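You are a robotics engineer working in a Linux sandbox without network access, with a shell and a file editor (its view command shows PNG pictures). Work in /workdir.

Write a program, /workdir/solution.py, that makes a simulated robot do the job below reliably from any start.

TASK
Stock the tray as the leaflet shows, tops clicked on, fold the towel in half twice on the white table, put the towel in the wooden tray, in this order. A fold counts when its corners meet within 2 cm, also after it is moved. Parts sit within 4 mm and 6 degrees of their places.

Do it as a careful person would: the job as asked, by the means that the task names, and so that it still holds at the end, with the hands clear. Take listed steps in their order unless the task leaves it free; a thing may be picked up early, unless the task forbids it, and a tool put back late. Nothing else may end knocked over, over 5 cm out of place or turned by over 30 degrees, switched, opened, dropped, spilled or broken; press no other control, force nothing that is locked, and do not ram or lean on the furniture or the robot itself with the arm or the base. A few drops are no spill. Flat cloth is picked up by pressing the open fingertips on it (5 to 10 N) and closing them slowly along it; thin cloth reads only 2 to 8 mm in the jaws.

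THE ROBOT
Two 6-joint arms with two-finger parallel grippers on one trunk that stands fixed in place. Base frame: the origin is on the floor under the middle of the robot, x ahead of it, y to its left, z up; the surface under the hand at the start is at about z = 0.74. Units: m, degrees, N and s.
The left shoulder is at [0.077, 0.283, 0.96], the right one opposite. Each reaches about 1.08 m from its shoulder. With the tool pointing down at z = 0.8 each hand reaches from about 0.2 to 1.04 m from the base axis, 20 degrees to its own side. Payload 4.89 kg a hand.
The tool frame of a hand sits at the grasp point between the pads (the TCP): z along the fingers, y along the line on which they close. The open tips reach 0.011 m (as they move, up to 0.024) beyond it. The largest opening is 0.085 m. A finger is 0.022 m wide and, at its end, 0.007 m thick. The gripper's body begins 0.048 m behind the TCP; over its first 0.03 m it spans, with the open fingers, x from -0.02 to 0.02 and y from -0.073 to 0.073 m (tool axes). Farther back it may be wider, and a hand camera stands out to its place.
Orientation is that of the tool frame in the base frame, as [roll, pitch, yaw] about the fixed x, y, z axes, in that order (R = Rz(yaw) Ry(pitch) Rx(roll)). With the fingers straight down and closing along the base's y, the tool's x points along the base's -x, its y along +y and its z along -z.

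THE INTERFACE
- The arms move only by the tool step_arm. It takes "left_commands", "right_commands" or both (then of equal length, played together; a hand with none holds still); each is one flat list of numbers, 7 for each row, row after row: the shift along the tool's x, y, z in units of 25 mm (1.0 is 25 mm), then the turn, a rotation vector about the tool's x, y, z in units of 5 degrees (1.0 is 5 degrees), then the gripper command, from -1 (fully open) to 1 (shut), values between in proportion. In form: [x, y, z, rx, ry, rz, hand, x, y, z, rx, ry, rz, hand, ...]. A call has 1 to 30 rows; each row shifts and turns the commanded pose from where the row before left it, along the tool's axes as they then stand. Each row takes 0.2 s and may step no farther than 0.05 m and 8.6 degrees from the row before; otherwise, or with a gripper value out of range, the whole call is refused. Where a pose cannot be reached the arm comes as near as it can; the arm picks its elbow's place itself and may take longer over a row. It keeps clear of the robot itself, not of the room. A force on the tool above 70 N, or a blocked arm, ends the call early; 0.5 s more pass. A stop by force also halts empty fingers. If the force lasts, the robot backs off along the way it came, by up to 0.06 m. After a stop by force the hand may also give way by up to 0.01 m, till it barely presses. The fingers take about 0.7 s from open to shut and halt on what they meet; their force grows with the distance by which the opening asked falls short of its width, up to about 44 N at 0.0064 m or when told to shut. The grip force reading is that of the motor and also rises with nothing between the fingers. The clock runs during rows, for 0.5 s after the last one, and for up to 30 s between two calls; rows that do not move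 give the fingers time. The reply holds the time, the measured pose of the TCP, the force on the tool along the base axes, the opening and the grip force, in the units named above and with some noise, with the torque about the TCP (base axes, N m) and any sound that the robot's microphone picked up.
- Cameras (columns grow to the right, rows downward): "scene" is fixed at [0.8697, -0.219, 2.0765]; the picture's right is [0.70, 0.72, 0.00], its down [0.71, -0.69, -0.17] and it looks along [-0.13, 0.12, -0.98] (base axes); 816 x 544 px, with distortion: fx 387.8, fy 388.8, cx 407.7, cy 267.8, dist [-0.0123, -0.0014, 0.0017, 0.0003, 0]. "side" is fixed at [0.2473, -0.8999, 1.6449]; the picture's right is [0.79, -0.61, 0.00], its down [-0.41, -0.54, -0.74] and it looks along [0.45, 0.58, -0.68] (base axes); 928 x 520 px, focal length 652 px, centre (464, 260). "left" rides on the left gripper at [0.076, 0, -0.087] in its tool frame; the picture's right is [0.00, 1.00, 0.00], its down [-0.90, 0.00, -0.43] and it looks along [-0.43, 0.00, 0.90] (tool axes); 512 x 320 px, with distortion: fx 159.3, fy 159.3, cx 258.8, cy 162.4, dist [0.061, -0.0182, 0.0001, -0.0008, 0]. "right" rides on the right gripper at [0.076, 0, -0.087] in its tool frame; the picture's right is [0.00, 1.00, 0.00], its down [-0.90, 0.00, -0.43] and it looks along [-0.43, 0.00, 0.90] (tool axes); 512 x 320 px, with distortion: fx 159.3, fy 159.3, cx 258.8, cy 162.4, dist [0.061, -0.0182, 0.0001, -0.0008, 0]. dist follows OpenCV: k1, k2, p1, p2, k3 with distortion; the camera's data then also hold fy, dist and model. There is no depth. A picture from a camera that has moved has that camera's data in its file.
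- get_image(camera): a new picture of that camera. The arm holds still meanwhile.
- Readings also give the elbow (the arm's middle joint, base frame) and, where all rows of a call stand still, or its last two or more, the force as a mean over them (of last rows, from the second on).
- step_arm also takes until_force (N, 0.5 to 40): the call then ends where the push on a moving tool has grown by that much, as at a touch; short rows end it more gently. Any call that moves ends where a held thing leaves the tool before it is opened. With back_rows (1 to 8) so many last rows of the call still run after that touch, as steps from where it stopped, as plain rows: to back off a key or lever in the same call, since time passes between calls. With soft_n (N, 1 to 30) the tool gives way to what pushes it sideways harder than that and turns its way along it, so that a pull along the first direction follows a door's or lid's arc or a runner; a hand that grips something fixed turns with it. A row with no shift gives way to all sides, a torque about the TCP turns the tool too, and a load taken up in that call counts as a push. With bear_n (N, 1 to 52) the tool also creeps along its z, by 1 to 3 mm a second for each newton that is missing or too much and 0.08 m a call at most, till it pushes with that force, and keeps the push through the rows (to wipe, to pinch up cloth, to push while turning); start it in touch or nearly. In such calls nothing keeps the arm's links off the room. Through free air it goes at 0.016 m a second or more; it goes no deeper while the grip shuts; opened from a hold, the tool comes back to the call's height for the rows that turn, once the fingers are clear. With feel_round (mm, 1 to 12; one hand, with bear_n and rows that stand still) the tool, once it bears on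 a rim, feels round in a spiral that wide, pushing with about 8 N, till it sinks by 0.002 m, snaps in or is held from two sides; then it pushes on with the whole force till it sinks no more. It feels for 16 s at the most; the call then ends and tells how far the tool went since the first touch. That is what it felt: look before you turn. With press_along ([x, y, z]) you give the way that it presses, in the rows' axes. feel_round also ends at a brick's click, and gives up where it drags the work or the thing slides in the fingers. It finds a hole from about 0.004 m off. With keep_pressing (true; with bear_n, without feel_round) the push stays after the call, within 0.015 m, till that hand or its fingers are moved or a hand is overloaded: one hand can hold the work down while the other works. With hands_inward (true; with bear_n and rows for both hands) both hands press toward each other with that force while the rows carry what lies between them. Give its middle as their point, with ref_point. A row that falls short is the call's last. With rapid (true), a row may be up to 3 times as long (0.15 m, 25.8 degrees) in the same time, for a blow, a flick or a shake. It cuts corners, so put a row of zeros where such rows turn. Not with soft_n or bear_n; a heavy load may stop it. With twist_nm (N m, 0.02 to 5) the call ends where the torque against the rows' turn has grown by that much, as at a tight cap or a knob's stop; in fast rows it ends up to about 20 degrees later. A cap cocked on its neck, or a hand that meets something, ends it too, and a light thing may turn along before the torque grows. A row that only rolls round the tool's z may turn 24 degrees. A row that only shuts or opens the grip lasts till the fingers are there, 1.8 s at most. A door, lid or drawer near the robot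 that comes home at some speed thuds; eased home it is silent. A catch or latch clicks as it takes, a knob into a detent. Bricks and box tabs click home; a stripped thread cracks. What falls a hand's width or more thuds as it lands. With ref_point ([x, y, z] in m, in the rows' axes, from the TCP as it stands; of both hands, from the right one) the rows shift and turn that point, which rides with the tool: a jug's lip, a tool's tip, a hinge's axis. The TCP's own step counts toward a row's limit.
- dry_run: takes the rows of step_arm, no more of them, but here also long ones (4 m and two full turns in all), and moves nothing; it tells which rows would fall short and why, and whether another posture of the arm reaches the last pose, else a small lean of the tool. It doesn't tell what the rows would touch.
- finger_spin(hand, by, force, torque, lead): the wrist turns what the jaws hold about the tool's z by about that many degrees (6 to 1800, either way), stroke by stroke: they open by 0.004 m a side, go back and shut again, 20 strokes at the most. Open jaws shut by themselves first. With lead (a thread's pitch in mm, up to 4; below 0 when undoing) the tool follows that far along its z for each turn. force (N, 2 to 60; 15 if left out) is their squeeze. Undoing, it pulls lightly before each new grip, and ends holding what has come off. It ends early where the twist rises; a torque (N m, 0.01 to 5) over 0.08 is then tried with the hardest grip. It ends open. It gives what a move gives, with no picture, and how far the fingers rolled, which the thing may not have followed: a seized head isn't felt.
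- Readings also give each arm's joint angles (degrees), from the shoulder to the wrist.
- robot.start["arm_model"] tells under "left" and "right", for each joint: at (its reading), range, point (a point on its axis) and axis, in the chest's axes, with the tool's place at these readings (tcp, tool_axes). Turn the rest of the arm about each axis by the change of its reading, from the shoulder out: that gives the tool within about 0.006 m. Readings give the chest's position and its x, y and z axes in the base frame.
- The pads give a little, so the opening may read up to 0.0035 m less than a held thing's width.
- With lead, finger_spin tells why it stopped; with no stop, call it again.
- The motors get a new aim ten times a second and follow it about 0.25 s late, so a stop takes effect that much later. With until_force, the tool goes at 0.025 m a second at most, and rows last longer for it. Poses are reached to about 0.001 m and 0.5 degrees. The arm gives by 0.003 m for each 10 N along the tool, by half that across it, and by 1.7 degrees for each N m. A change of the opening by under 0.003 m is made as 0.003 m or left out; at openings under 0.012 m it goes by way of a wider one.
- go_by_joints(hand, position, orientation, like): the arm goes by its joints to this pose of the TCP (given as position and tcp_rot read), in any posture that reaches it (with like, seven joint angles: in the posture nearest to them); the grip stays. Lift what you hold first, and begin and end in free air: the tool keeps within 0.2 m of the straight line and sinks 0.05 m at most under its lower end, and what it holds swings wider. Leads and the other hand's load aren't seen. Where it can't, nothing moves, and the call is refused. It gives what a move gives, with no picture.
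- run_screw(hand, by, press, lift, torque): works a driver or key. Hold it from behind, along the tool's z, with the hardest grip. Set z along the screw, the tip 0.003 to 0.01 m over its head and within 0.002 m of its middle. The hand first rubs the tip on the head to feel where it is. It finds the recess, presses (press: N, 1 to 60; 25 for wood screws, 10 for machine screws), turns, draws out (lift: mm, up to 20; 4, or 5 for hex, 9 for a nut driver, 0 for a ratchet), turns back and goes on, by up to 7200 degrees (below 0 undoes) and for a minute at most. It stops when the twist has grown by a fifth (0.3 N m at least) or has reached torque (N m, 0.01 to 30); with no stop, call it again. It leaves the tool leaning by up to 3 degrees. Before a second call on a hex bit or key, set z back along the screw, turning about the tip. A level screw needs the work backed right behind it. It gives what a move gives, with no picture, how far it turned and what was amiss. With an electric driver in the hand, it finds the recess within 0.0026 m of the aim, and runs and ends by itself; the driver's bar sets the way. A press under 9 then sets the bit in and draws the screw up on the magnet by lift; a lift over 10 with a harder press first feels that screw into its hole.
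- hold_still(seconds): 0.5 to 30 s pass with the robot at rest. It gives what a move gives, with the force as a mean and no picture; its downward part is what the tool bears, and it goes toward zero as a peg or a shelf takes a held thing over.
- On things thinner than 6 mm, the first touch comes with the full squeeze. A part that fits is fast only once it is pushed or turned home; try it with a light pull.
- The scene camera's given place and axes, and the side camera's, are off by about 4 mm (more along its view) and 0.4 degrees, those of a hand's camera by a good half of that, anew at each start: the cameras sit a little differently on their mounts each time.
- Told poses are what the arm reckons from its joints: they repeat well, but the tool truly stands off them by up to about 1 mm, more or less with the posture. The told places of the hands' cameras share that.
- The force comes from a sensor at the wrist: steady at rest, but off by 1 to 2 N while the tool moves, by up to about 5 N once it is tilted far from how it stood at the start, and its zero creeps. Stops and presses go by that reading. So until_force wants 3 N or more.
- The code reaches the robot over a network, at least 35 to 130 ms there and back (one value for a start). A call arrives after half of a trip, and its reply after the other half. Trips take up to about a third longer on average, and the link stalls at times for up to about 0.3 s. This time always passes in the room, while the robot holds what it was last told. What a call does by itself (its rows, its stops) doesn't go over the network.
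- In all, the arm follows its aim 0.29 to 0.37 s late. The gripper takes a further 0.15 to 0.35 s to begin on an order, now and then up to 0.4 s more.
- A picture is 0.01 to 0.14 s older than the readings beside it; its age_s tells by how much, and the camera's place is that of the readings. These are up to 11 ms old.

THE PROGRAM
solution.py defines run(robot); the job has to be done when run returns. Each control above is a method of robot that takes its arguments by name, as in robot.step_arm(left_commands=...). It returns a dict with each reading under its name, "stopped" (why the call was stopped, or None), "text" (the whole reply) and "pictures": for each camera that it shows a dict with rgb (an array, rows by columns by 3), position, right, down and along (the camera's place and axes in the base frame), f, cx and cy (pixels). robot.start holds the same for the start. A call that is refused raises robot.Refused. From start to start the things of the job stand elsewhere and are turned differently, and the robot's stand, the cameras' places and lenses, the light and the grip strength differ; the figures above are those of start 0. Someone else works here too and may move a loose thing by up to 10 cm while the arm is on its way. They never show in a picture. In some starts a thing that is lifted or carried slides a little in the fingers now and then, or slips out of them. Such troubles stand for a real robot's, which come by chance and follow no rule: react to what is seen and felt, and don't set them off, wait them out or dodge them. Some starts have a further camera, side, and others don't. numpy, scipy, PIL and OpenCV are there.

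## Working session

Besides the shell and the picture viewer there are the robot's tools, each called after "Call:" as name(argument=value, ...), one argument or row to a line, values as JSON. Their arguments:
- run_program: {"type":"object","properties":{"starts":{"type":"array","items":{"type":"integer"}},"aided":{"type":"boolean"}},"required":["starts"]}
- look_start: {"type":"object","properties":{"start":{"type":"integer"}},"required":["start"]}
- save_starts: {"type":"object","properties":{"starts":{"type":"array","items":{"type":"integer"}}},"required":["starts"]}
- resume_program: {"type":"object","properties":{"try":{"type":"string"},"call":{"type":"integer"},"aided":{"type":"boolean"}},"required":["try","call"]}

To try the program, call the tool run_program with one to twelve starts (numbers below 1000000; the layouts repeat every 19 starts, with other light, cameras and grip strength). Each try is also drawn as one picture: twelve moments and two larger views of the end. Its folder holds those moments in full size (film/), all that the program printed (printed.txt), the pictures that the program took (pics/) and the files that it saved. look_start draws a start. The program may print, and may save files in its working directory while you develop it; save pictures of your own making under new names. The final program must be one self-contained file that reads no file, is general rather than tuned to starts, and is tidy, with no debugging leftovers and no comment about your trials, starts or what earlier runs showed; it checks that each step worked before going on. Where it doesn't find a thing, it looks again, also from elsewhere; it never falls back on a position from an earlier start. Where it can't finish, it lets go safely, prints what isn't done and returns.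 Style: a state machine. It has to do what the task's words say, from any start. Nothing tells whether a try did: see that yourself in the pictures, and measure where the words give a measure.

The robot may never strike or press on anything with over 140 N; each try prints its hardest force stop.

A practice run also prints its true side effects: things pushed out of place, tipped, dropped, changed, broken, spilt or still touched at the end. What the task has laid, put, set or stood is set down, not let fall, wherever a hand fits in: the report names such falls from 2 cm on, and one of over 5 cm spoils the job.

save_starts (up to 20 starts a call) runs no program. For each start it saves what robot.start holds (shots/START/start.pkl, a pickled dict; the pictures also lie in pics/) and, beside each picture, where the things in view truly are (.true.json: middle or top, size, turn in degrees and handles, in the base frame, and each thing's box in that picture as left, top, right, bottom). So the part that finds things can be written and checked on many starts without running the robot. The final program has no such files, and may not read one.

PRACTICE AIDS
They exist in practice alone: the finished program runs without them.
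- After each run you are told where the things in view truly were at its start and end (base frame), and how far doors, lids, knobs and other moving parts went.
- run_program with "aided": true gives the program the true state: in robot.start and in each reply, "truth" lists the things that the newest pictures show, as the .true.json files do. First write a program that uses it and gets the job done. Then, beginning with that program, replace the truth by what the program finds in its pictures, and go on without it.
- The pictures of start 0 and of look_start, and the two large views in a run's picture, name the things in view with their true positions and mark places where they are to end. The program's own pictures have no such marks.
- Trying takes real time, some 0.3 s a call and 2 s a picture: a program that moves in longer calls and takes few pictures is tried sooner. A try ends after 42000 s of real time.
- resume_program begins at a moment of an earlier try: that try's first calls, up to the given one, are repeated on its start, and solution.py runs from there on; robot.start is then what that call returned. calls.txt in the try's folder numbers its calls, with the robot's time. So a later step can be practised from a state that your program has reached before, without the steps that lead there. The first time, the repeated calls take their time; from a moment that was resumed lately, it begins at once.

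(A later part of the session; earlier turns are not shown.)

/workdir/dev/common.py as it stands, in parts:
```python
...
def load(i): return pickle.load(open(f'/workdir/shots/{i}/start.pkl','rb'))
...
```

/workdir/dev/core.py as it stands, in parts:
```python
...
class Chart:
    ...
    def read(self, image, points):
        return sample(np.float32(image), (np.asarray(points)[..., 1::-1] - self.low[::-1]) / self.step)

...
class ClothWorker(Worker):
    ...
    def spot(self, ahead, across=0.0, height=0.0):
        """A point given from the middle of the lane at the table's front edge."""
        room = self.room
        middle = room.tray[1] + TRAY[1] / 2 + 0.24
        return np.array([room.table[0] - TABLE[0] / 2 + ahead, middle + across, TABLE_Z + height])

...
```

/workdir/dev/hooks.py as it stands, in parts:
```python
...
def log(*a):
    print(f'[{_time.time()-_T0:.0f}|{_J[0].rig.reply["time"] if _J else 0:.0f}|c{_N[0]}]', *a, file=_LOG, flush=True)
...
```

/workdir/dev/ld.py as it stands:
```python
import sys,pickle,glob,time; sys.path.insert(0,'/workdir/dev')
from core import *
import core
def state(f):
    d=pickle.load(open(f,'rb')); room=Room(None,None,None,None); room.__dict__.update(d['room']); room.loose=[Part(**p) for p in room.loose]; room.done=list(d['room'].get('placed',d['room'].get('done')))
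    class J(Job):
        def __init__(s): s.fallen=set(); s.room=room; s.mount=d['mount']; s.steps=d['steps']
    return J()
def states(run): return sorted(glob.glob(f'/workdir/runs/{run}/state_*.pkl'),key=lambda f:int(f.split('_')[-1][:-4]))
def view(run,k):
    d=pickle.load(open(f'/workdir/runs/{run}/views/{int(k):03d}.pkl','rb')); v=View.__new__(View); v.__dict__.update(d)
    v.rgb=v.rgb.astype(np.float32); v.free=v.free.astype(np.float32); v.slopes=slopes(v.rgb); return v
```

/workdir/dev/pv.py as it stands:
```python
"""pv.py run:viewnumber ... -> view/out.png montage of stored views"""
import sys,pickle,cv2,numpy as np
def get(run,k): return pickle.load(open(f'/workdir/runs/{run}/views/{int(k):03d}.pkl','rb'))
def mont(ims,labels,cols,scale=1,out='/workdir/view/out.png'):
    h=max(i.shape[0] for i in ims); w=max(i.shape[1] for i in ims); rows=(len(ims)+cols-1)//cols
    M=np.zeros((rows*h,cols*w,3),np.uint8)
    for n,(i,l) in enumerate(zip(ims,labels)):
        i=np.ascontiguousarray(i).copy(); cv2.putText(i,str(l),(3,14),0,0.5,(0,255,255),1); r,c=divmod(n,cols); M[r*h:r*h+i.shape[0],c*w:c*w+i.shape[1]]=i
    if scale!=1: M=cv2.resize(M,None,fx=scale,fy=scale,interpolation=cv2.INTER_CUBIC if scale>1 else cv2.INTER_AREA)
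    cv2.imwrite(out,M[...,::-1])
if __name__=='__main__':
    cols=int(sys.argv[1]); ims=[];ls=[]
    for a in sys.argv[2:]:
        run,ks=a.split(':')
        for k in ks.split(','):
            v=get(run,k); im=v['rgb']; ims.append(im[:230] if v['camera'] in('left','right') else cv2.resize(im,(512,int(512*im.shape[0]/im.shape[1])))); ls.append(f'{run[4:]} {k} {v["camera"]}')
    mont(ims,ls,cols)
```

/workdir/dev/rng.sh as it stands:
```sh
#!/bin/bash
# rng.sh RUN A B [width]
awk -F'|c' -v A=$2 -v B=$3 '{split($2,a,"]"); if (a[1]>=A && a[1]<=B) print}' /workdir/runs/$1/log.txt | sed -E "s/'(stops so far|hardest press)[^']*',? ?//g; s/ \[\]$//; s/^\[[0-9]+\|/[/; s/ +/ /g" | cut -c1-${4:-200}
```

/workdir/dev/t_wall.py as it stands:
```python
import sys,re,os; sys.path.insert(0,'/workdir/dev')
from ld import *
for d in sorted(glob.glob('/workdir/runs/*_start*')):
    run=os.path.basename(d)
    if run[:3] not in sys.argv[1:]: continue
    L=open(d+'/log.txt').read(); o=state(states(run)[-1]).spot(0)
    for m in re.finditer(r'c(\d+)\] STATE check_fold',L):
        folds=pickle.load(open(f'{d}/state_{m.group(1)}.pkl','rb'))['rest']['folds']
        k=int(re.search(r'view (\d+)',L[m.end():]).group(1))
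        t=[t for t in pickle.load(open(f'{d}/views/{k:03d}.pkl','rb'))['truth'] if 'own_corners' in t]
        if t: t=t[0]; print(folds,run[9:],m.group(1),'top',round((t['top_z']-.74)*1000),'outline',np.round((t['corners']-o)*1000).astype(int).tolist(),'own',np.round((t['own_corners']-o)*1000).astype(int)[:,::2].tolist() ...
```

View /workdir/view/out.png

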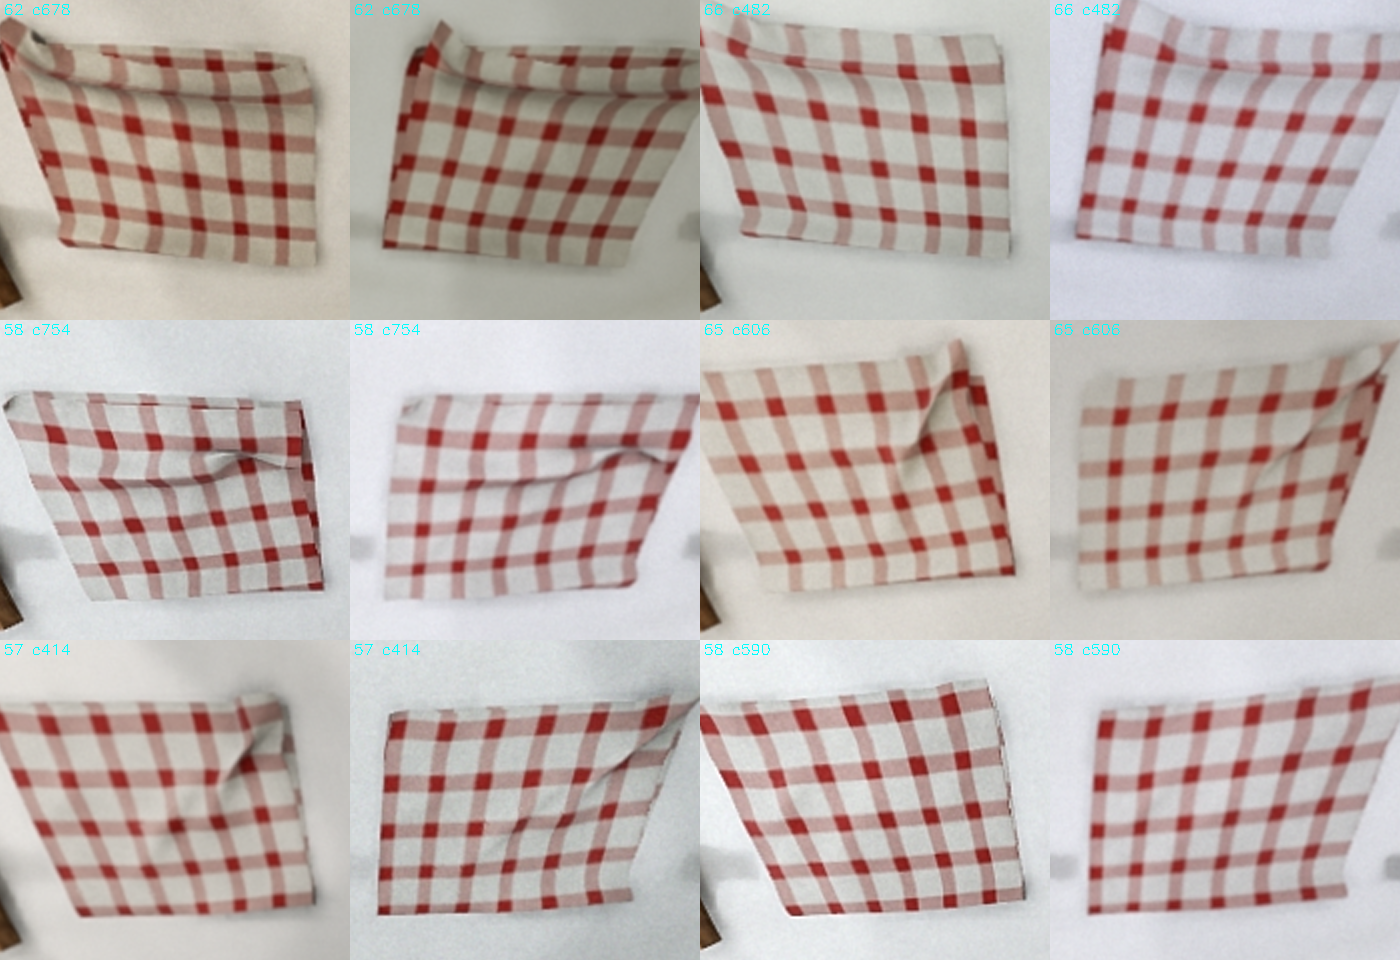

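```bash
cd /workdir; python dev/t_wall.py 028 027 | grep "^1" | cut -c1-200; grep -h "beyond" runs/028*/log.txt | awk '{print $3,$4}' | tr -d '[],' | awk '{printf "%s/%s ", $1,$2} NR%2==0{printf "| "}'; echo; for r in 57 58 63 64 73; do grep -h -E "step_arm 5 \{'bear_n': 4\}|STATE (turn_round|stow|check_fold|spread)" runs/028_start$r/log.txt | cut -c1-170 | head -9; done
```

```text
1 42 913 top 18 outline [[13, 108, 4], [16, -116, 4], [159, -117, 11], [165, 106, 10]] own [[19, 1], [23, 13], [13, 4], [21, 3]]
1 43 834 top 17 outline [[6, -95, 1], [153, -106, 8], [170, 114, 14], [26, 127, 3]] own [[26, 3], [20, 3], [24, 9], [28, 1]]
1 44 918 top 22 outline [[22, 102, 1], [27, -122, 1], [174, -116, 9], [165, 107, 12]] own [[18, 4], [20, 6], [21, 8], [22, 1]]
1 46 912 top 18 outline [[23, 109, 4], [20, -112, 1], [168, -113, 6], [170, 109, 7]] own [[25, 6], [25, 1], [24, 2], [23, 4]]
1 54 916 top 18 outline [[12, 94, 4], [25, -129, 1], [168, -122, 11], [160, 100, 12]] own [[15, 1], [27, 18], [12, 4], [14, 3]]
1 56 896 top 18 outline [[11, 96, 1], [16, -120, 1], [161, -118, 7], [154, 106, 7]] own [[22, 6], [11, 1], [17, 3], [27, 7]]
1 57 833 top 18 outline [[20, -106, 1], [168, -110, 3], [174, 112, 3], [27, 117, 6]] own [[34, 9], [26, 4], [27, 6], [29, 8]]
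1 58 449 top 17 outline [[16, -107, 1], [164, -112, 5], [172, 111, 6], [24, 115, 4]] own [[28, 6], [26, 2], [24, 4], [24, 5]]
1 59 655 top 16 outline [[13, -98, 1], [156, -107, 11], [171, 116, 14], [29, 124, 1]] own [[29, 1], [25, 12], [27, 4], [24, 3]]
1 60 537 top 16 outline [[28, 115, 1], [23, -108, 1], [169, -111, 10], [175, 113, 6]] own [[29, 3], [30, 7], [33, 8], [28, 1]]
1 60 730 top 18 outline [[24, 113, 1], [23, -110, 1], [169, -112, 10], [172, 112, 8]] own [[26, 3], [24, 7], [26, 8], [24, 1]]
1 61 537 top 17 outline [[12, -105, 10], [157, -112, 9], [169, 111, 12], [20, 115, 5]] own [[25, 1], [23, 9], [20, 5], [23, 2]]
1 61 801 top 18 outline [[22, 102, 2], [25, -120, 1], [171, -117, 9], [170, 106, 3]] own [[22, 2], [39, 12], [33, 18], [22, 1]]
1 62 462 top 18 outline [[15, -97, 1], [162, -106, 6], [171, 118, 12], [29, 125, 4]] own [[29, 4], [27, 5], [29, 7], [34, 2]]
1 63 434 top 19 outline [[23, 111, 2], [24, -112, 1], [170, -111, 10], [171, 111, 4]] own [[27, 6], [23, 2], [24, 4], [26, 5]]
1 64 464 top 18 outline [[26, 114, 1], [23, -109, 2], [170, -110, 4], [173, 113, 6]] own [[28, 6], [27, 5], [26, 1], [45, 18]]
1 66 641 top 16 outline [[27, 112, 1], [19, -109, 8], [166, -114, 11], [171, 109, 12]] own [[27, 1], [26, 9], [26, 4], [29, 3]]
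1 70 542 top 23 outline [[21, -96, 17], [167, -106, 10], [177, 117, 19], [42, 128, 1]] own [[42, 1], [43, 18], [37, 4], [35, 3]]
1 73 664 top 18 outline [[24, 107, 1], [23, -115, 4], [169, -116, 9], [171, 107, 6]] own [[24, 1], [39, 18], [24, 4], [24, 3]]
32/32 33/-36 | 22/26 30/-38 | 37/34 38/-22 | 20/21 29/-38 | 39/36 33/-19 | 34/34 35/-30 | 34/35 34/-27 | 34/35 12/-19 | 31/36 35/-21 | 35/37 28/-19 | 25/24 32/-37 | 38/29 36/-22 | 34/27 31/-35 | 35/33 36/-22 | 33/35 34/-29 | 35/35 27/-22 | 33/29 30/-33 | 38/33 34/-24 | 31/31 31/-28 | 34/39 31/-18 | 13/-18 28/-36 | 34/15 28/-34 | 18/17 32/-35 | 36/33 35/-18 | 37/26 29/-35 | 23/32 32/-31 | 38/34 38/-15 | 35/35 29/-31 | 17/35 24/-33 | 34/23 32/-28 | 36/24 32/-34 | 32/37 33/-30 | 34/35 34/-27 | 36/33 30/-30 | 33/34 34/-37 | 38/39 35/-24 | 34/34 33/-29 | 34/33 31/-23 | 34/32 31/-31 | 36/28 37/-26 | 18/25 27/-28 | 
[1925|697|c366] STATE spread []
[2212|740|c386]     step_arm 5 {'bear_n': 4} L [493.7, 123.4, 765.6] F[0.3, 0.4, 2.9] w0.0 R [507.3, -108.7, 765.4] F[-1.3, -0.1, 5.0] w0.0 
[2491|794|c414] STATE check_fold []
[3828|984|c501] STATE spread []
[4069|1027|c521]     step_arm 5 {'bear_n': 4} L [513.9, 170.6, 765.4] F[0.2, 1.0, 2.9] w0.0 R [481.9, -59.6, 765.3] F[-0.5, 0.8, 2.9] w0.0 
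[4188|1058|c541]     step_arm 5 {'bear_n': 4} L [431.8, 124.5, 765.6] F[-0.2, -0.1, 3.3] w0.0 R [428.1, -103.1, 765.3] F[-0.7, 0.7, 2.1] w0.0 
[4311|1087|c561]     step_arm 5 {'bear_n': 4} L [424.2, 133.7, 765.5] F[0.8, 1.2, 3.0] w0.0 R [417.3, -65.3, 765.4] F[-0.6, 1.1, 1.9] w0.0 
[5209|1230|c632] STATE spread []
[5970|1373|c683] STATE spread []
[1915|675|c354] STATE spread []
[2188|721|c374]     step_arm 5 {'bear_n': 4} L [668.8, 254.6, 765.7] F[0.7, -0.2, 4.1] w0.0 R [634.5, 25.9, 766.1] F[-0.1, 0.2, 3.4] w0.0 
[2228|730|c381]     step_arm 5 {'bear_n': 4} L [566.0, 226.2, 765.7] F[1.1, 0.8, 3.8] w0.0 R [575.2, -3.6, 766.0] F[-0.9, 0.1, 5.0] w0.0 
[2486|781|c408] STATE check_fold []
[2493|785|c411] STATE turn_round []
[2514|790|c414]     step_arm 5 {'bear_n': 4} L [633.8, 217.7, 766.4] F[0.8, 0.2, 3.9] w0.0 R [788.5, 1.4, 766.7] F[-1.7, -0.4, 3.1] w0.0 
[2585|804|c422]     step_arm 5 {'bear_n': 4} L [617.6, 198.4, 766.6] F[0.7, 0.7, 3.8] w0.0 R [619.8, 36.7, 766.7] F[-1.0, 0.2, 4.0] w0.0 
[2839|848|c449] STATE check_fold []
[2872|857|c458]     step_arm 5 {'bear_n': 4} L [612.8, 204.0, 768.6] F[0.5, 0.6, 3.7] w0.0 R [608.0, 39.5, 768.1] F[-0.6, 0.7, 3.8] w0.0 
[1904|688|c346] STATE spread []
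[2207|736|c366]     step_arm 5 {'bear_n': 4} L [642.9, 196.3, 765.3] F[-1.5, 0.9, 4.5] w0.0 R [644.0, -32.8, 765.6] F[0.1, 0.1, 5.4] w0.0 
[2486|790|c393] STATE check_fold []
[2494|794|c396] STATE turn_round []
[2515|799|c399]     step_arm 5 {'bear_n': 4} L [615.2, 148.3, 766.1] F[-0.4, 0.5, 4.3] w0.0 R [779.4, -61.3, 766.1] F[0.2, -1.0, 2.7] w0.0 
[2588|814|c407]     step_arm 5 {'bear_n': 4} L [618.4, 144.8, 766.3] F[-1.2, 1.6, 3.5] w0.0 R [620.6, -15.3, 766.1] F[-0.1, 0.0, 3.2] w0.0 
[2850|860|c434] STATE check_fold []
[2885|870|c443]     step_arm 5 {'bear_n': 4} L [612.2, 149.8, 767.9] F[-0.5, 1.9, 3.7] w0.0 R [612.3, -15.8, 767.8] F[0.7, -1.0, 3.3] w0.0 
[2900|871|c444]     step_arm 5 {'bear_n': 4} L [568.3, 149.3, 768.0] F[1.6, 0.6, 3.9] w0.0 R [567.7, -16.3, 767.4] F[1.8, 0.5, 4.1] w0.0 
[2399|745|c366] STATE spread []
[2891|820|c396]     step_arm 5 {'bear_n': 4} L [710.2, 162.7, 765.2] F[-0.9, 0.2, 4.5] w0.0 R [674.9, -64.0, 765.9] F[-0.6, 0.2, 2.7] w0.0 
[3184|874|c423] STATE check_fold []
[3192|878|c426] STATE turn_round []
[3222|883|c429]     step_arm 5 {'bear_n': 4} L [685.2, 107.2, 766.0] F[-0.4, 1.0, 2.9] w0.0 R [847.6, -103.0, 766.8] F[-0.6, 0.0, 4.4] w0.0 
[3302|898|c437]     step_arm 5 {'bear_n': 4} L [671.0, 102.4, 766.5] F[-1.1, 0.1, 4.2] w0.0 R [669.9, -61.7, 766.5] F[-1.2, 0.4, 3.7] w0.0 
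[3605|949|c464] STATE check_fold []
[3643|958|c473]     step_arm 5 {'bear_n': 4} L [666.7, 102.9, 768.0] F[-0.9, 1.1, 4.0] w0.0 R [664.1, -62.3, 768.1] F[-0.4, 0.5, 3.0] w0.0 
[3654|960|c474]     step_arm 5 {'bear_n': 4} L [620.1, 100.1, 768.0] F[1.6, 0.3, 4.0] w0.0 R [619.6, -64.7, 767.9] F[1.0, 0.9, 4.1] w0.0 
[2636|868|c489] STATE spread []
[3173|944|c522] STATE spread []
[3836|1058|c566] STATE spread []
[4070|1102|c586]     step_arm 5 {'bear_n': 4} L [506.0, 199.4, 765.3] F[0.7, 0.9, 3.6] w0.0 R [569.8, -26.7, 765.9] F[0.2, 0.7, 4.0] w0.0 
[4108|1112|c593]     step_arm 5 {'bear_n': 4} L [476.2, 244.9, 765.3] F[0.2, 1.0, 3.7] w0.0 R [478.6, 8.9, 765.6] F[0.6, 0.5, 3.7] w0.0 
[4420|1163|c622] STATE check_fold []
[4427|1167|c625] STATE turn_round []
[4454|1171|c628]     step_arm 5 {'bear_n': 4} L [527.6, 233.7, 765.8] F[0.6, 1.7, 3.4] w0.0 R [673.9, 12.7, 766.0] F[-0.3, 0.5, 6.1] w0.0 
[4540|1186|c636]     step_arm 5 {'bear_n': 4} L [521.2, 195.0, 766.1] F[0.3, 1.1, 3.5] w0.0 R [521.0, 34.6, 766.2] F[0.1, 0.2, 3.8] w0.0 
```

```bash
cd /workdir; for a in "028_start61 700 830" "027_start56 780 930"; do set -- $a; echo $1; dev/rng.sh $1 $2 $3 200 | grep -E "STATE|TRUE|  corner|OPEN" | cut -c1-150; done
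```

```text
028_start61
[1350|c703] TRUE [[129,-17,2],[262,-173,92],[160,122,6],[268,310,107]] L:c3[26, 0, -22] R:c1[18, 13, -5]
[1350|c703] STATE take_flap
[1365|c713] TRUE [[150,-12,1],[266,-173,36],[159,123,7],[297,269,11]] L:c0[-3, -13, 0] R:c1[19, 15, -7]
[1365|c713] STATE spread
[1394|c723] TRUE [[176,79,150],[188,-157,114],[57,-187,5],[55,103,1]] L:c0[12, -13, 14] R:c1[17, 16, -8]
[1394|c723] STATE leave_flat
[1402|c727] TRUE [[256,90,15],[209,-142,46],[60,-185,5],[61,106,1]]
[1402|c727] STATE take_edge
[1427|c744] TRUE [[172,130,15],[122,-129,25],[-13,-139,31],[-13,133,30]] L:c3[19, -1, -32] R:c2[22, 0, -33]
[1427|c744] STATE lay_out
[1446|c751] TRUE [[0,145,-115],[-23,-134,-109],[284,-144,38],[286,142,38]] L:c3[19, 0, -31] R:c2[21, 0, -34]
[1446|c751] STATE fold_over
[1461|c760] TRUE [[66,139,1],[77,-143,13],[70,-150,19],[66,136,3]]
[1461|c760] STATE check_fold
[1465|c763] STATE turn_round
[1478|c768] TRUE [[327,109,1],[44,98,13],[36,107,18],[324,110,3]]
[1478|c768] STATE take_edge
[1502|c785] TRUE [[274,110,2],[0,94,17],[-6,103,26],[271,110,3]] L:c1[15, 0, -12] R:c1[-177, 1, 40]
[1502|c785] STATE lay_out
[1518|c792] TRUE [[22,102,3],[284,94,21],[286,104,32],[21,101,1]] L:c1[14, 0, -11] R:c1[-181, 3, 40]
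[1518|c792] STATE fold_over
[1530|c801] TRUE [[22,102,2],[39,91,12],[33,102,18],[22,101,1]]
[1530|c801] STATE check_fold
[1534|c804] STATE take_edge
[1557|c821] TRUE [[-13,104,31],[0,92,18],[-7,105,28],[-12,103,29]] L:c1[10, 0, -11] R:c1[-176, 1, 38]
[1557|c821] STATE stow
[1575|c827] TRUE [[70,-280,25],[90,-290,20],[80,-276,28],[69,-280,24]]
[1575|c827] STATE check_tray
027_start56
[1502|c786] TRUE [[-8,-174,-113],[12,107,-125],[286,149,29],[285,-126,7]] L:c2[9, 1, -20] R:c3[-6, -1, 5]
[1502|c786] STATE lab
[1539|c805] STATE leave_flat
[1545|c809] TRUE [[81,-156,4],[72,130,1],[288,144,1],[278,-134,5]]
[1545|c809] STATE take_edge
[1576|c833] OPENSCOOP [[-5,-146,30],[-10,126,40],[189,151,1],[178,-127,5]]
[1579|c835] TRUE [[-7,-141,29],[-17,118,40],[185,153,1],[179,-126,5]] L:c1[-14, -1, -30] R:c0[12, -1, -22]
[1579|c836] TRUE [[-7,-141,29],[-17,118,40],[185,153,1],[179,-126,5]] L:c1[-14, -1, -30] R:c0[12, -1, -22]
[1579|c836] STATE lay_out
[1598|c843] TRUE [[284,-154,30],[283,132,44],[-6,156,-119],[-18,-129,-121]] L:c1[-15, 0, -30] R:c0[14, 0, -22]
[1598|c843] STATE fold_over
[1613|c852] TRUE [[58,-136,20],[62,149,2],[63,156,1],[64,-128,11]]
[1613|c852] STATE check_fold
[1617|c855] STATE turn_round
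[1630|c860] TRUE [[35,108,20],[321,113,2],[328,112,1],[41,101,11]]
[1630|c860] STATE take_edge
[1651|c877] OPENSCOOP [[5,105,42],[268,111,2],[275,110,1],[5,101,31]]
[1654|c879] TRUE [[-1,99,21],[268,111,2],[275,109,1],[4,89,15]] L:c3[-1, 0, 0] R:c3[-170, 0, 46]
[1654|c880] TRUE [[-1,99,21],[268,111,2],[275,109,1],[4,89,15]] L:c3[-1, 0, 0] R:c3[-170, 0, 46]
[1654|c880] STATE lay_out
[1670|c887] TRUE [[287,103,21],[8,99,1],[16,106,1],[286,90,12]] L:c3[-3, 0, 2] R:c3[-173, -2, 47]
[1670|c887] STATE fold_over
[1681|c896] TRUE [[22,102,6],[11,96,1],[17,103,3],[27,84,7]]
[1681|c896] STATE check_fold
[1685|c899] STATE take_edge
[1723|c930] OPENSCOOP [[7,113,26],[-5,107,23],[0,113,22],[11,94,22]]
```

```bash
cd /workdir
cp -r dev/src dev/src_old12; python dev/flow.py 028 | cut -c1-900; grep -h TROUBLE runs/028*/log.txt | cut -d' ' -f4- | cut -c1-110| sort | uniq -c | sort -rn | head -30
```

```text
start57  G311 htsht D350 F356 S366 L376 E380 O398 FOLD405 ck !meet | G418 htshtshtsht D485 F491 S501 L511 E515 E535 E555 E575 !edge !edge | G579 htsht D616 F622 S632 !tuck !tuck |ht D667 F673 S683 !away !away !away |ht D710 F716 S726 L746 E750 O775 FOLD782 ck TURN794 E799 O817 FOLD824 ck E836 STOW854 ct860 FIN864 
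start58  G300 htsht D338 F344 S354 L364 E368 O392 FOLD399 ck TURN411 E416 O433 FOLD440 ck E452 STOW469 ct475 | G479 ht D501 sht D520 F526 S536 L546 E550 O574 FOLD581 ck !meet | G594 htsht!reach !reach | G635 htsht D672 sht D691 F697 S707 L717 E721 O738 FOLD745 ck !meet | G758 htshtshtsht D825 F831 S841 L861 E865 O889 FOLD896 
start59  G287 htsht D324 sht D343 F349 S359 !tuck !tuck |ht D394 F400 S410 L420 E424 O448 L456 E460 !slide !slide | G492 hts!away |htsht D544 F550 S560 L570 E574 O598 FOLD605 ck TURN617 E622 O639 FOLD646 ck E658 STOW675 ct681 | G685 htsht D722 F728 S738 !tuck !tuck |ht D773 F779 S789 !tuck !tuck |ht D824 !away !away |ht D839 F845 
start60  G278 httsht D331 F337 S347 !tuck !tuck |ht D382 F388 S398 !tuck !tuck |ht D433 F439 S449 L459 E463 O480 FOLD487 ck TURN499 E504 O521 FOLD528 ck E540 STOW557 ct563 | G567 htshtsht D619 F625 S635 L645 E649 O673 FOLD680 ck TURN692 E697 O714 FOLD721 ck E733 STOW750 ct756 FIN760 
start61  G362 htshtsht D416 F422 S432 L452 E456 O480 FOLD487 ck TURN499 E504 O521 FOLD528 ck E540 STOW557 ct563 | G567 htshtshtshtshtsht!nocorner !nocorner | G660 htsht D697 F703 S713 L723 E727 O744 FOLD751 ck TURN763 E768 O785 FOLD792 ck E804 STOW821 ct827 FIN831 
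start62  G278 htsht D317 F323 S338 L348 E352 O376 L384 E388 O405 FOLD412 ck TURN424 E429 O446 FOLD453 ck !meet | G466 htshtshtsht D534 F540 S550 L560 E564 O588 FOLD595 !away !away |ht D615 F621 S631 L641 E645 O662 FOLD669 ck !meet | G682 htshtshtsht D749 F755 S765 L775 E779 E805 E824 !edge !edge | G828 htsht D865 
start63  G291 htsht D330 F336 S346 L356 E360 O377 FOLD384 ck TURN396 E401 O418 FOLD425 ck E437 STOW454 ct460 | G464 htshtshtshtshtsht!nocorner !nocorner | G556 htttsht D617 F623 S633 L653 E657 O681 FOLD688 ck !meet | G701 hts!away |htt!reach !reach | G749 httts
start64  G312 htsht D350 F356 S366 L386 E390 O407 FOLD414 ck TURN426 E431 O448 FOLD455 ck E467 STOW484 ct490 | G494 htshtshtshttt!nocorner !nocorner | G586 htsht D623 F629 S639 !tuck !tuck |ht D674 !away !away |htsht D704 F710 S720 L730 E734 O751 FOLD758 ck !meet | G771 htsht D808 
start65  G303 htshtshtsht D371 F377 S387 L397 E401 E422 !edge !edge | G426 htsht D464 F470 S485 L495 E499 !edge !edge | G503 htsht D541 F547 S557 L567 E571 O590 FOLD597 ck !meet | G610 htsht D647 F653 S663 L673 E677 O703 FOLD710 ck !meet | G723 htshtshtshtshtsht!nocorner !nocorner | G816 
start66  G329 htsht D366 F372 S382 L402 E406 O430 L438 E442 O466 FOLD473 ck !meet | G486 htsht D523 F529 S539 L549 E553 O584 FOLD591 ck TURN603 E608 O625 FOLD632 ck E644 STOW661 ct667 | G671 h!fell !fell | G682 htsht D719 F725 S735 L755 E759 E785 !edge !edge | G789 htsht D827 F833 S843 L853 E857 O881 FOLD888 ck !meet | G901 htsht
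start70  G371 htshtshtsht D438 F444 S454 L464 E468 O485 FOLD492 ck TURN504 E509 O526 FOLD533 ck E545 STOW562 ct568 | G572 htsht D609 F615 S625 L635 E639 O656 FOLD663 ck !meet | G676 htsht D713 F719 S729 !away !away |ht D744 F750 S760 !tuck !tuck |ht D795 !away !away !away |ht D812 F818 S828 L838 E842 O859 FOLD866 ck !meet | G879 htshtshtsh
start73  G429 htsht D468 F474 S489 !away !away !away |ht D506 F512 S522 !short !short |ht D550 F556 S566 L576 E580 O606 FOLD613 ck TURN625 E630 O648 FOLD655 ck E667 STOW685 ct691 | G695 htshtsht D747 F753 S763 !tuck !tuck |ht D798 !away !away |ht D813 F819 S829 L839 E843 O862 FOLD869 ck !meet | G882 htsht D920 F926 S936 
     18 spread the towel's side stays tucked in
     14 check_fold the corners of the fold do not meet
     10 take_edge the towel's near edge does not lie as it should
      8 take_tip no corner of the towel could be taken
      4 take_tip the end of the hanging towel is out of reach
      4 spread the towel got away on its way (None)
      3 stretch the towel got away on its way (None)
      3 fetch the top has been moved
      2 take_edge the towel does not slide to the table's edge
      2 spread the towel got away on its way (stopped in row 13 (left hand): the held thing left the tool; the command
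      2 spread the hands do not hold a short edge of the towel
      2 lay_diagonal the towel got away on its way (stopped in row 21 (right hand): the held thing left the tool; the 
      2 lay_diagonal the towel got away on its way (stopped in row 16 (left hand): the held thing left the tool; the c
      2 lay_diagonal the towel got away on its way (stopped in row 11 (left hand): the held thing left the tool; the c
      2 lay_diagonal the towel got away on its way (None)
      2 hang the towel fell from the jaws
      2 fold_over the towel got away on its way (None)
      2 fit the pourer did not go into its place
      1 swap the towel got away on its way (stopped in row 15 (right hand): the held thing left the tool; the commande
      1 swap the towel got away on its way (stopped in row 15 (left hand): the held thing left the tool; the commanded
      1 recover a hand did not get where it should (stopped in row 27 (right hand): the held thing left the tool; the 
      1 hand_over a hand did not get where it should (stopped in row 5 (left hand): the held thing left the tool; the 
      1 fit the salt did not go into its place
      1 fit a hand did not get where it should (stopped in row 6 (right hand): the held thing left the tool; the comma
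      1 fit a hand did not get where it should (stopped in row 4 (right hand): the held thing left the tool; the comma
      1 fit a hand did not get where it should (stopped in row 16 (right hand): the held thing left the tool; the comm
      1 fit a hand did not get where it should (stopped in row 14 (right hand): the held thing left the tool; the comm
      1 fetch the top is not where it was
      1 fetch the salt has been moved
      1 fetch the pepper has been moved
```

```bash
cd /workdir; for a in "028_start57 515 536" "028_start62 779 806" "028_start65 401 423" "028_start66 759 786"; do set -- $a; echo $1; dev/rng.sh $1 $2 $3 200 | grep -E "STATE|TRUE|  corner|flattened|scoop|until_force': 4" | cut -c1-160; done; STEP=.0012 BOX="(-.06,.12,-.2,.2)" python dev/at.py 4 top 028_start57:515,522,535 028_start62:779,792,805 028_start65:401,409,422 028_start66:759,773,785
```

```text
028_start57
[1020|c515] TRUE [[70,184,1],[40,-108,1],[222,-150,49],[247,63,11]]
[1020|c515] STATE take_edge
[1034|c525] flattened 135 [363, 155, 741] near [368, 158, 741] c0 err [-7, -2, 17]
[1034|c525] flattened 225 [368, -134, 741] near [368, -136, 741] c1 err [-1, 2, 2]
[1039|c530] step_arm 4 {'until_force': 4} L [404.9, 118.1, 743.3] F[0.8, 1.8, -0.4] w85.3 R [405.3, -97.8, 742.4] F[-0.5, 1.5, -1.5] w84.8 
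[1046|c532] scoop False [2.0, 0.0]
[1050|c535] TRUE [[-14,138,-17],[-16,-150,5],[185,-194,5],[168,46,12]]
[1050|c535] STATE take_edge
028_start62
[1596|c779] TRUE [[242,79,7],[217,-131,63],[68,-193,3],[68,100,1]]
[1596|c779] STATE take_edge
[1609|c789] flattened 135 [514, 262, 741] near [516, 266, 741] c3 err [-6, 2, 15]
[1609|c789] flattened 225 [520, -32, 741] near [517, -33, 741] c2 err [2, 1, 0]
[1618|c796] flattened 135 [515, 265, 741] near [516, 268, 741] c3 err [-6, 3, 15]
[1618|c796] flattened 225 [515, -29, 741] near [513, -31, 741] c2 err [3, 0, 4]
[1624|c800] step_arm 4 {'until_force': 4} L [554.3, 229.2, 742.8] F[-0.2, 0.7, 1.7] w84.8 R [554.5, 6.2, 742.3] F[-0.7, -0.2, 1.3] w84.8 
[1630|c802] scoop False [0.0, 1.5]
[1633|c805] TRUE [[155,126,7],[121,-126,17],[-17,-144,4],[-15,141,-12]]
[1633|c805] STATE take_edge
028_start65
[813|c401] TRUE [[56,-130,4],[90,162,8],[172,160,4],[243,-57,17]]
[813|c401] STATE take_edge
[826|c411] flattened 135 [362, 210, 741] near [366, 210, 741] c1 err [-2, 3, 2]
[826|c411] flattened 225 [368, -83, 741] near [370, -84, 741] c0 err [-1, 1, 11]
[832|c417] step_arm 4 {'until_force': 4} L [404.2, 172.1, 742.1] F[1.9, -0.4, -1.1] w85.0 R [405.7, -45.0, 742.8] F[-2.8, 0.0, 0.5] w85.0 
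[839|c419] scoop False [0.0, 1.4]
[842|c422] TRUE [[-18,-151,-6],[48,75,2],[62,147,4],[160,-61,17]]
[842|c422] STATE take_edge
028_start66
[1465|c759] TRUE [[23,115,1],[53,-138,7],[289,-64,7],[231,194,1]]
[1465|c759] STATE take_edge
[1478|c769] flattened 135 [518, 162, 741] near [518, 158, 741] c0 err [-1, 22, 7]
[1478|c769] flattened 225 [509, -111, 741] near [513, -114, 741] c1 err [-1, 2, 4]
[1486|c776] flattened 135 [512, 153, 741] near [515, 152, 741] c0 err [-10, 19, 17]
[1486|c776] flattened 225 [515, -119, 741] near [515, -120, 741] c1 err [2, 2, 0]
[1491|c780] step_arm 4 {'until_force': 4} L [554.1, 117.4, 742.3] F[0.0, 2.2, 1.5] w84.8 R [554.9, -84.2, 742.8] F[0.1, 0.9, 0.6] w84.8 
[1497|c782] scoop False [2.1, 0.0]
[1501|c785] TRUE [[-10,119,-17],[-21,-134,6],[222,-92,7],[195,172,1]]
[1501|c785] STATE take_edge
```

View /workdir/view/out.png

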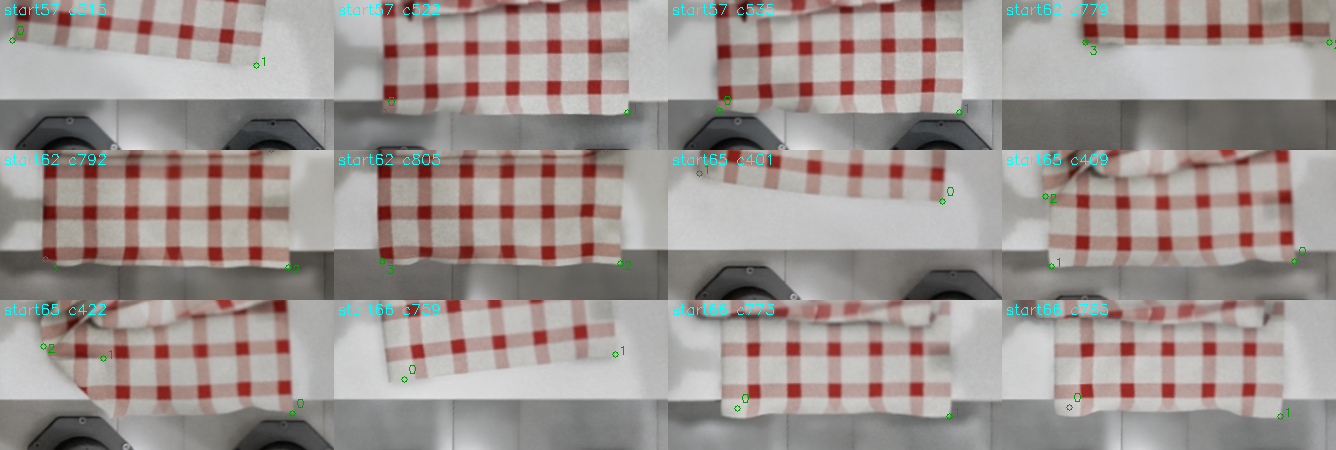

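```bash
cd /workdir; cat > dev/t_sc.py <<'E'
import sys,re,os; sys.path.insert(0,'/workdir/dev')
from ld import *
rows=[]
for d in sorted(glob.glob(f'/workdir/runs/{sys.argv[1]}_start*')):
    run=os.path.basename(d); L=open(d+'/log.txt').read(); o=state(states(run)[-1]).spot(0)
    for m in re.finditer(r'c(\d+)\]\s+scoop (\w+) \[(.*?), (.*?)\]',L):
        pre=L[:m.start()]; c0=re.findall(r'c(\d+)\] STATE take_edge',pre)[-1]
        folds=pickle.load(open(f'{d}/state_{c0}.pkl','rb'))['rest']['folds']
        if folds!=int(sys.argv[2]): continue
        k=int(re.findall(r'view (\d+)',pre)[-1])
        t=[t for t in pickle.load(open(f'{d}/views/{k:03d}.pkl','rb'))['truth'] if 'own_corners' in t]
        if not t: continue
        C=(np.array(t[0]['own_corners'])-o)*1000
        last=re.findall(r'L (\[.*?\]) F.*? R (\[.*?\]) F',pre)[-1]
        post=re.search(r'TRUE (\S+)',L[m.end():]); A=np.array(eval(post.group(1))) if post and post.group(1)!='none' else C*0
        for j,h in enumerate('LR'):
            p=np.array(eval(last[j]))-o*1000; i=np.linalg.norm(C-p,axis=1).argmin(); s=1-2*j
            rows.append((i%2,round(s*(C[i,1]-p[1])),h,i,C[i].round().astype(int)[[0,2]].tolist(),m.group(3+j),'after',[int(A[i,0]),round(s*(A[i,1]-p[1])),int(A[i,2])],run[9:],m.group(1),round(p[0]),round(p[2])))
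for r in sorted(rows): print(*r)
E
python dev/t_sc.py 028 0
```

```text
0 -10 L 0 [1, 3] 1.6 after [10, -7, 7] 59 447 -10 30
0 13 L 0 [-12, -16] 2.1 after [-10, 15, -17] 66 782 -10 29
0 16 L 0 [-15, -8] 2.0 after [-8, 11, 26] 62 375 -10 29
0 25 L 0 [-13, -38] 11.6 after [-18, 24, -39] 57 572 -11 30
0 28 R 2 [-16, -8] 1.5 after [-7, 24, 26] 62 404 -10 29
0 29 L 2 [-19, -8] 2.0 after [-12, 25, 30] 58 573 -11 30
0 29 R 2 [-13, -12] 2.1 after [-13, 23, 31] 61 743 -10 29
0 29 R 2 [-12, -10] 2.0 after [-10, 26, 28] 60 479 -11 30
0 30 L 0 [-14, -12] 2.2 after [-11, 25, 30] 70 484 -10 29
0 30 R 0 [-23, -10] 2.1 after [-18, 24, 38] 66 465 -10 29
0 30 R 0 [-18, 4] 1.6 after [-10, 25, 28] 64 750 -11 29
0 30 R 2 [-24, -6] 1.5 after [-21, 32, -4] 62 821 -10 30
0 30 R 2 [-17, -7] 2.0 after [-12, 28, 25] 59 447 -11 29
0 31 L 0 [-18, -6] 2.0 after [-10, 26, 29] 58 737 -10 30
0 31 L 0 [-16, -10] 2.0 after [-11, 27, 29] 59 597 -11 29
0 31 L 0 [-15, -15] 1.4 after [-15, 23, 34] 70 655 -11 29
0 31 L 0 [-15, -14] 2.1 after [-15, 23, 34] 61 479 -11 30
0 31 L 2 [-20, -10] 2.0 after [-11, 28, 30] 58 888 -10 29
0 31 R 0 [-20, -3] 2.0 after [-8, 27, 29] 62 661 -10 29
0 31 R 0 [-14, -12] 1.5 after [-15, 24, 34] 63 376 -11 29
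0 31 R 2 [-12, -13] 2.0 after [-16, 28, 23] 60 672 -11 29
0 32 L 2 [-20, -9] 2.2 after [-14, 25, 32] 70 858 -11 29
0 32 R 0 [-14, -12] 2.1 after [-10, 27, 29] 63 680 -10 28
0 32 R 2 [-22, -3] 1.5 after [-17, 30, 4] 62 802 -11 29
0 33 L 2 [-20, -8] 2.1 after [-13, 30, 29] 66 429 -10 30
0 33 R 0 [-19, -5] 2.0 after [-6, 29, 32] 62 587 -11 30
0 34 L 0 [-13, -16] 2.1 after [-15, 27, 33] 66 583 -10 28
0 34 L 2 [-23, -9] 1.6 after [-9, 24, 28] 64 406 -10 29
0 34 R 0 [-19, -10] 2.1 after [-6, 28, 31] 66 880 -11 29
0 34 R 0 [-16, -13] 2.0 after [-17, 31, 25] 58 391 -10 30
0 34 R 0 [-15, -16] 2.0 after [-15, 32, 25] 57 774 -11 30
0 35 L 0 [-16, -28] 2.4 after [-41, 24, 12] 57 552 -11 30
0 35 L 2 [-18, -4] 2.0 after [-11, 29, 31] 57 397 -10 30
0 35 R 2 [-17, -8] 2.2 after [-11, 29, 29] 65 702 -11 30
0 36 L 0 [-15, -16] 2.0 after [-14, 33, -17] 57 532 -11 30
0 37 L 0 [-12, -5] 1.5 after [-4, 33, 23] 73 861 -11 30
0 39 L 0 [-15, -13] 1.4 after [-11, 37, 23] 65 589 -11 30
0 39 R 0 [-16, -10] 1.4 after [-18, 39, -6] 65 419 -11 30
0 40 L 0 [-14, -14] 1.5 after [-17, 28, 35] 73 605 -12 30
1 13 R 3 [-16, -12] 2.1 after [-22, 18, 17] 66 429 -11 29
1 24 R 3 [-15, 9] 2.0 after [-10, 25, 28] 64 406 -11 29
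1 25 R 1 [-15, 8] 1.4 after [0, 9, 17] 70 655 -11 30
1 27 L 3 [-15, -12] 0.0 after [22, -8, 32] 62 821 -10 29
1 28 L 1 [-19, -9] 1.5 after [-7, -6, 25] 62 661 -10 30
1 29 L 1 [-15, -21] 2.1 after [-17, 3, 36] 66 465 -11 30
1 29 L 1 [-8, -15] 1.6 after [-6, 16, 23] 58 391 -11 30
1 29 L 3 [-14, -9] 2.0 after [-6, 21, 22] 60 479 -11 29
1 29 L 3 [-13, -14] 0.0 after [-15, 25, -12] 62 802 -11 29
1 29 R 1 [-19, 5] 1.9 after [17, 2, 3] 73 861 -11 30
1 30 L 3 [-16, -10] 1.5 after [-9, 18, 27] 62 404 -10 29
1 30 L 3 [-12, -15] 2.0 after [-9, 20, 26] 60 672 -11 29
1 31 L 1 [-18, -14] 2.0 after [-14, 19, 34] 64 750 -11 30
1 31 L 1 [-11, -15] 2.1 after [-10, 13, 29] 63 680 -10 29
1 31 L 1 [-9, -16] 2.0 after [-8, 26, 17] 57 774 -11 30
1 31 L 1 [-9, -12] 2.1 after [-13, 21, 32] 66 880 -11 29
1 31 L 3 [-16, -7] 2.1 after [-13, 20, 30] 61 743 -11 29
1 31 R 1 [-20, 0] 2.1 after [-10, 23, 29] 66 583 -11 29
1 31 R 1 [-18, -5] 2.0 after [-13, 22, 33] 62 375 -11 30
1 32 L 1 [-17, -10] 1.2 after [2, -11, 14] 62 587 -11 30
1 32 L 1 [-16, -10] 1.5 after [0, 7, 17] 63 376 -11 29
1 32 R 1 [-23, -6] 2.0 after [3, 9, 13] 58 737 -10 29
1 32 R 1 [-22, 2] 2.2 after [0, 16, 17] 70 484 -11 29
1 32 R 1 [-20, 0] 2.1 after [-14, 21, 32] 61 479 -11 29
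1 32 R 1 [-19, 7] 2.0 after [-6, 27, 24] 59 597 -11 30
1 32 R 3 [-22, -3] 2.0 after [-14, 26, 33] 57 397 -11 29
1 32 R 3 [-20, -7] 2.0 after [-14, 17, 34] 58 573 -11 30
1 33 L 3 [-7, -17] 2.2 after [-18, 21, 37] 65 702 -11 30
1 33 R 1 [-21, 1] 0.0 after [-21, 29, 6] 66 782 -11 29
1 33 R 3 [-20, -2] 2.2 after [25, 0, 2] 70 858 -11 29
1 33 R 3 [-19, -9] 1.6 after [-5, 2, 22] 58 888 -10 29
1 34 R 1 [-24, -1] 0.0 after [-25, 34, 0] 57 552 -11 30
1 34 R 1 [-11, -15] 2.2 after [-13, 26, 32] 65 589 -11 30
1 36 L 1 [-21, -1] 0.0 after [48, -30, 2] 65 419 -11 30
1 36 R 1 [-16, -1] 0.0 after [-16, 33, 5] 57 532 -11 30
1 37 R 1 [-20, -1] 1.9 after [-13, 28, 33] 73 605 -12 30
1 55 R 1 [-14, 2] 0.0 after [47, -6, 4] 57 572 -11 30
```

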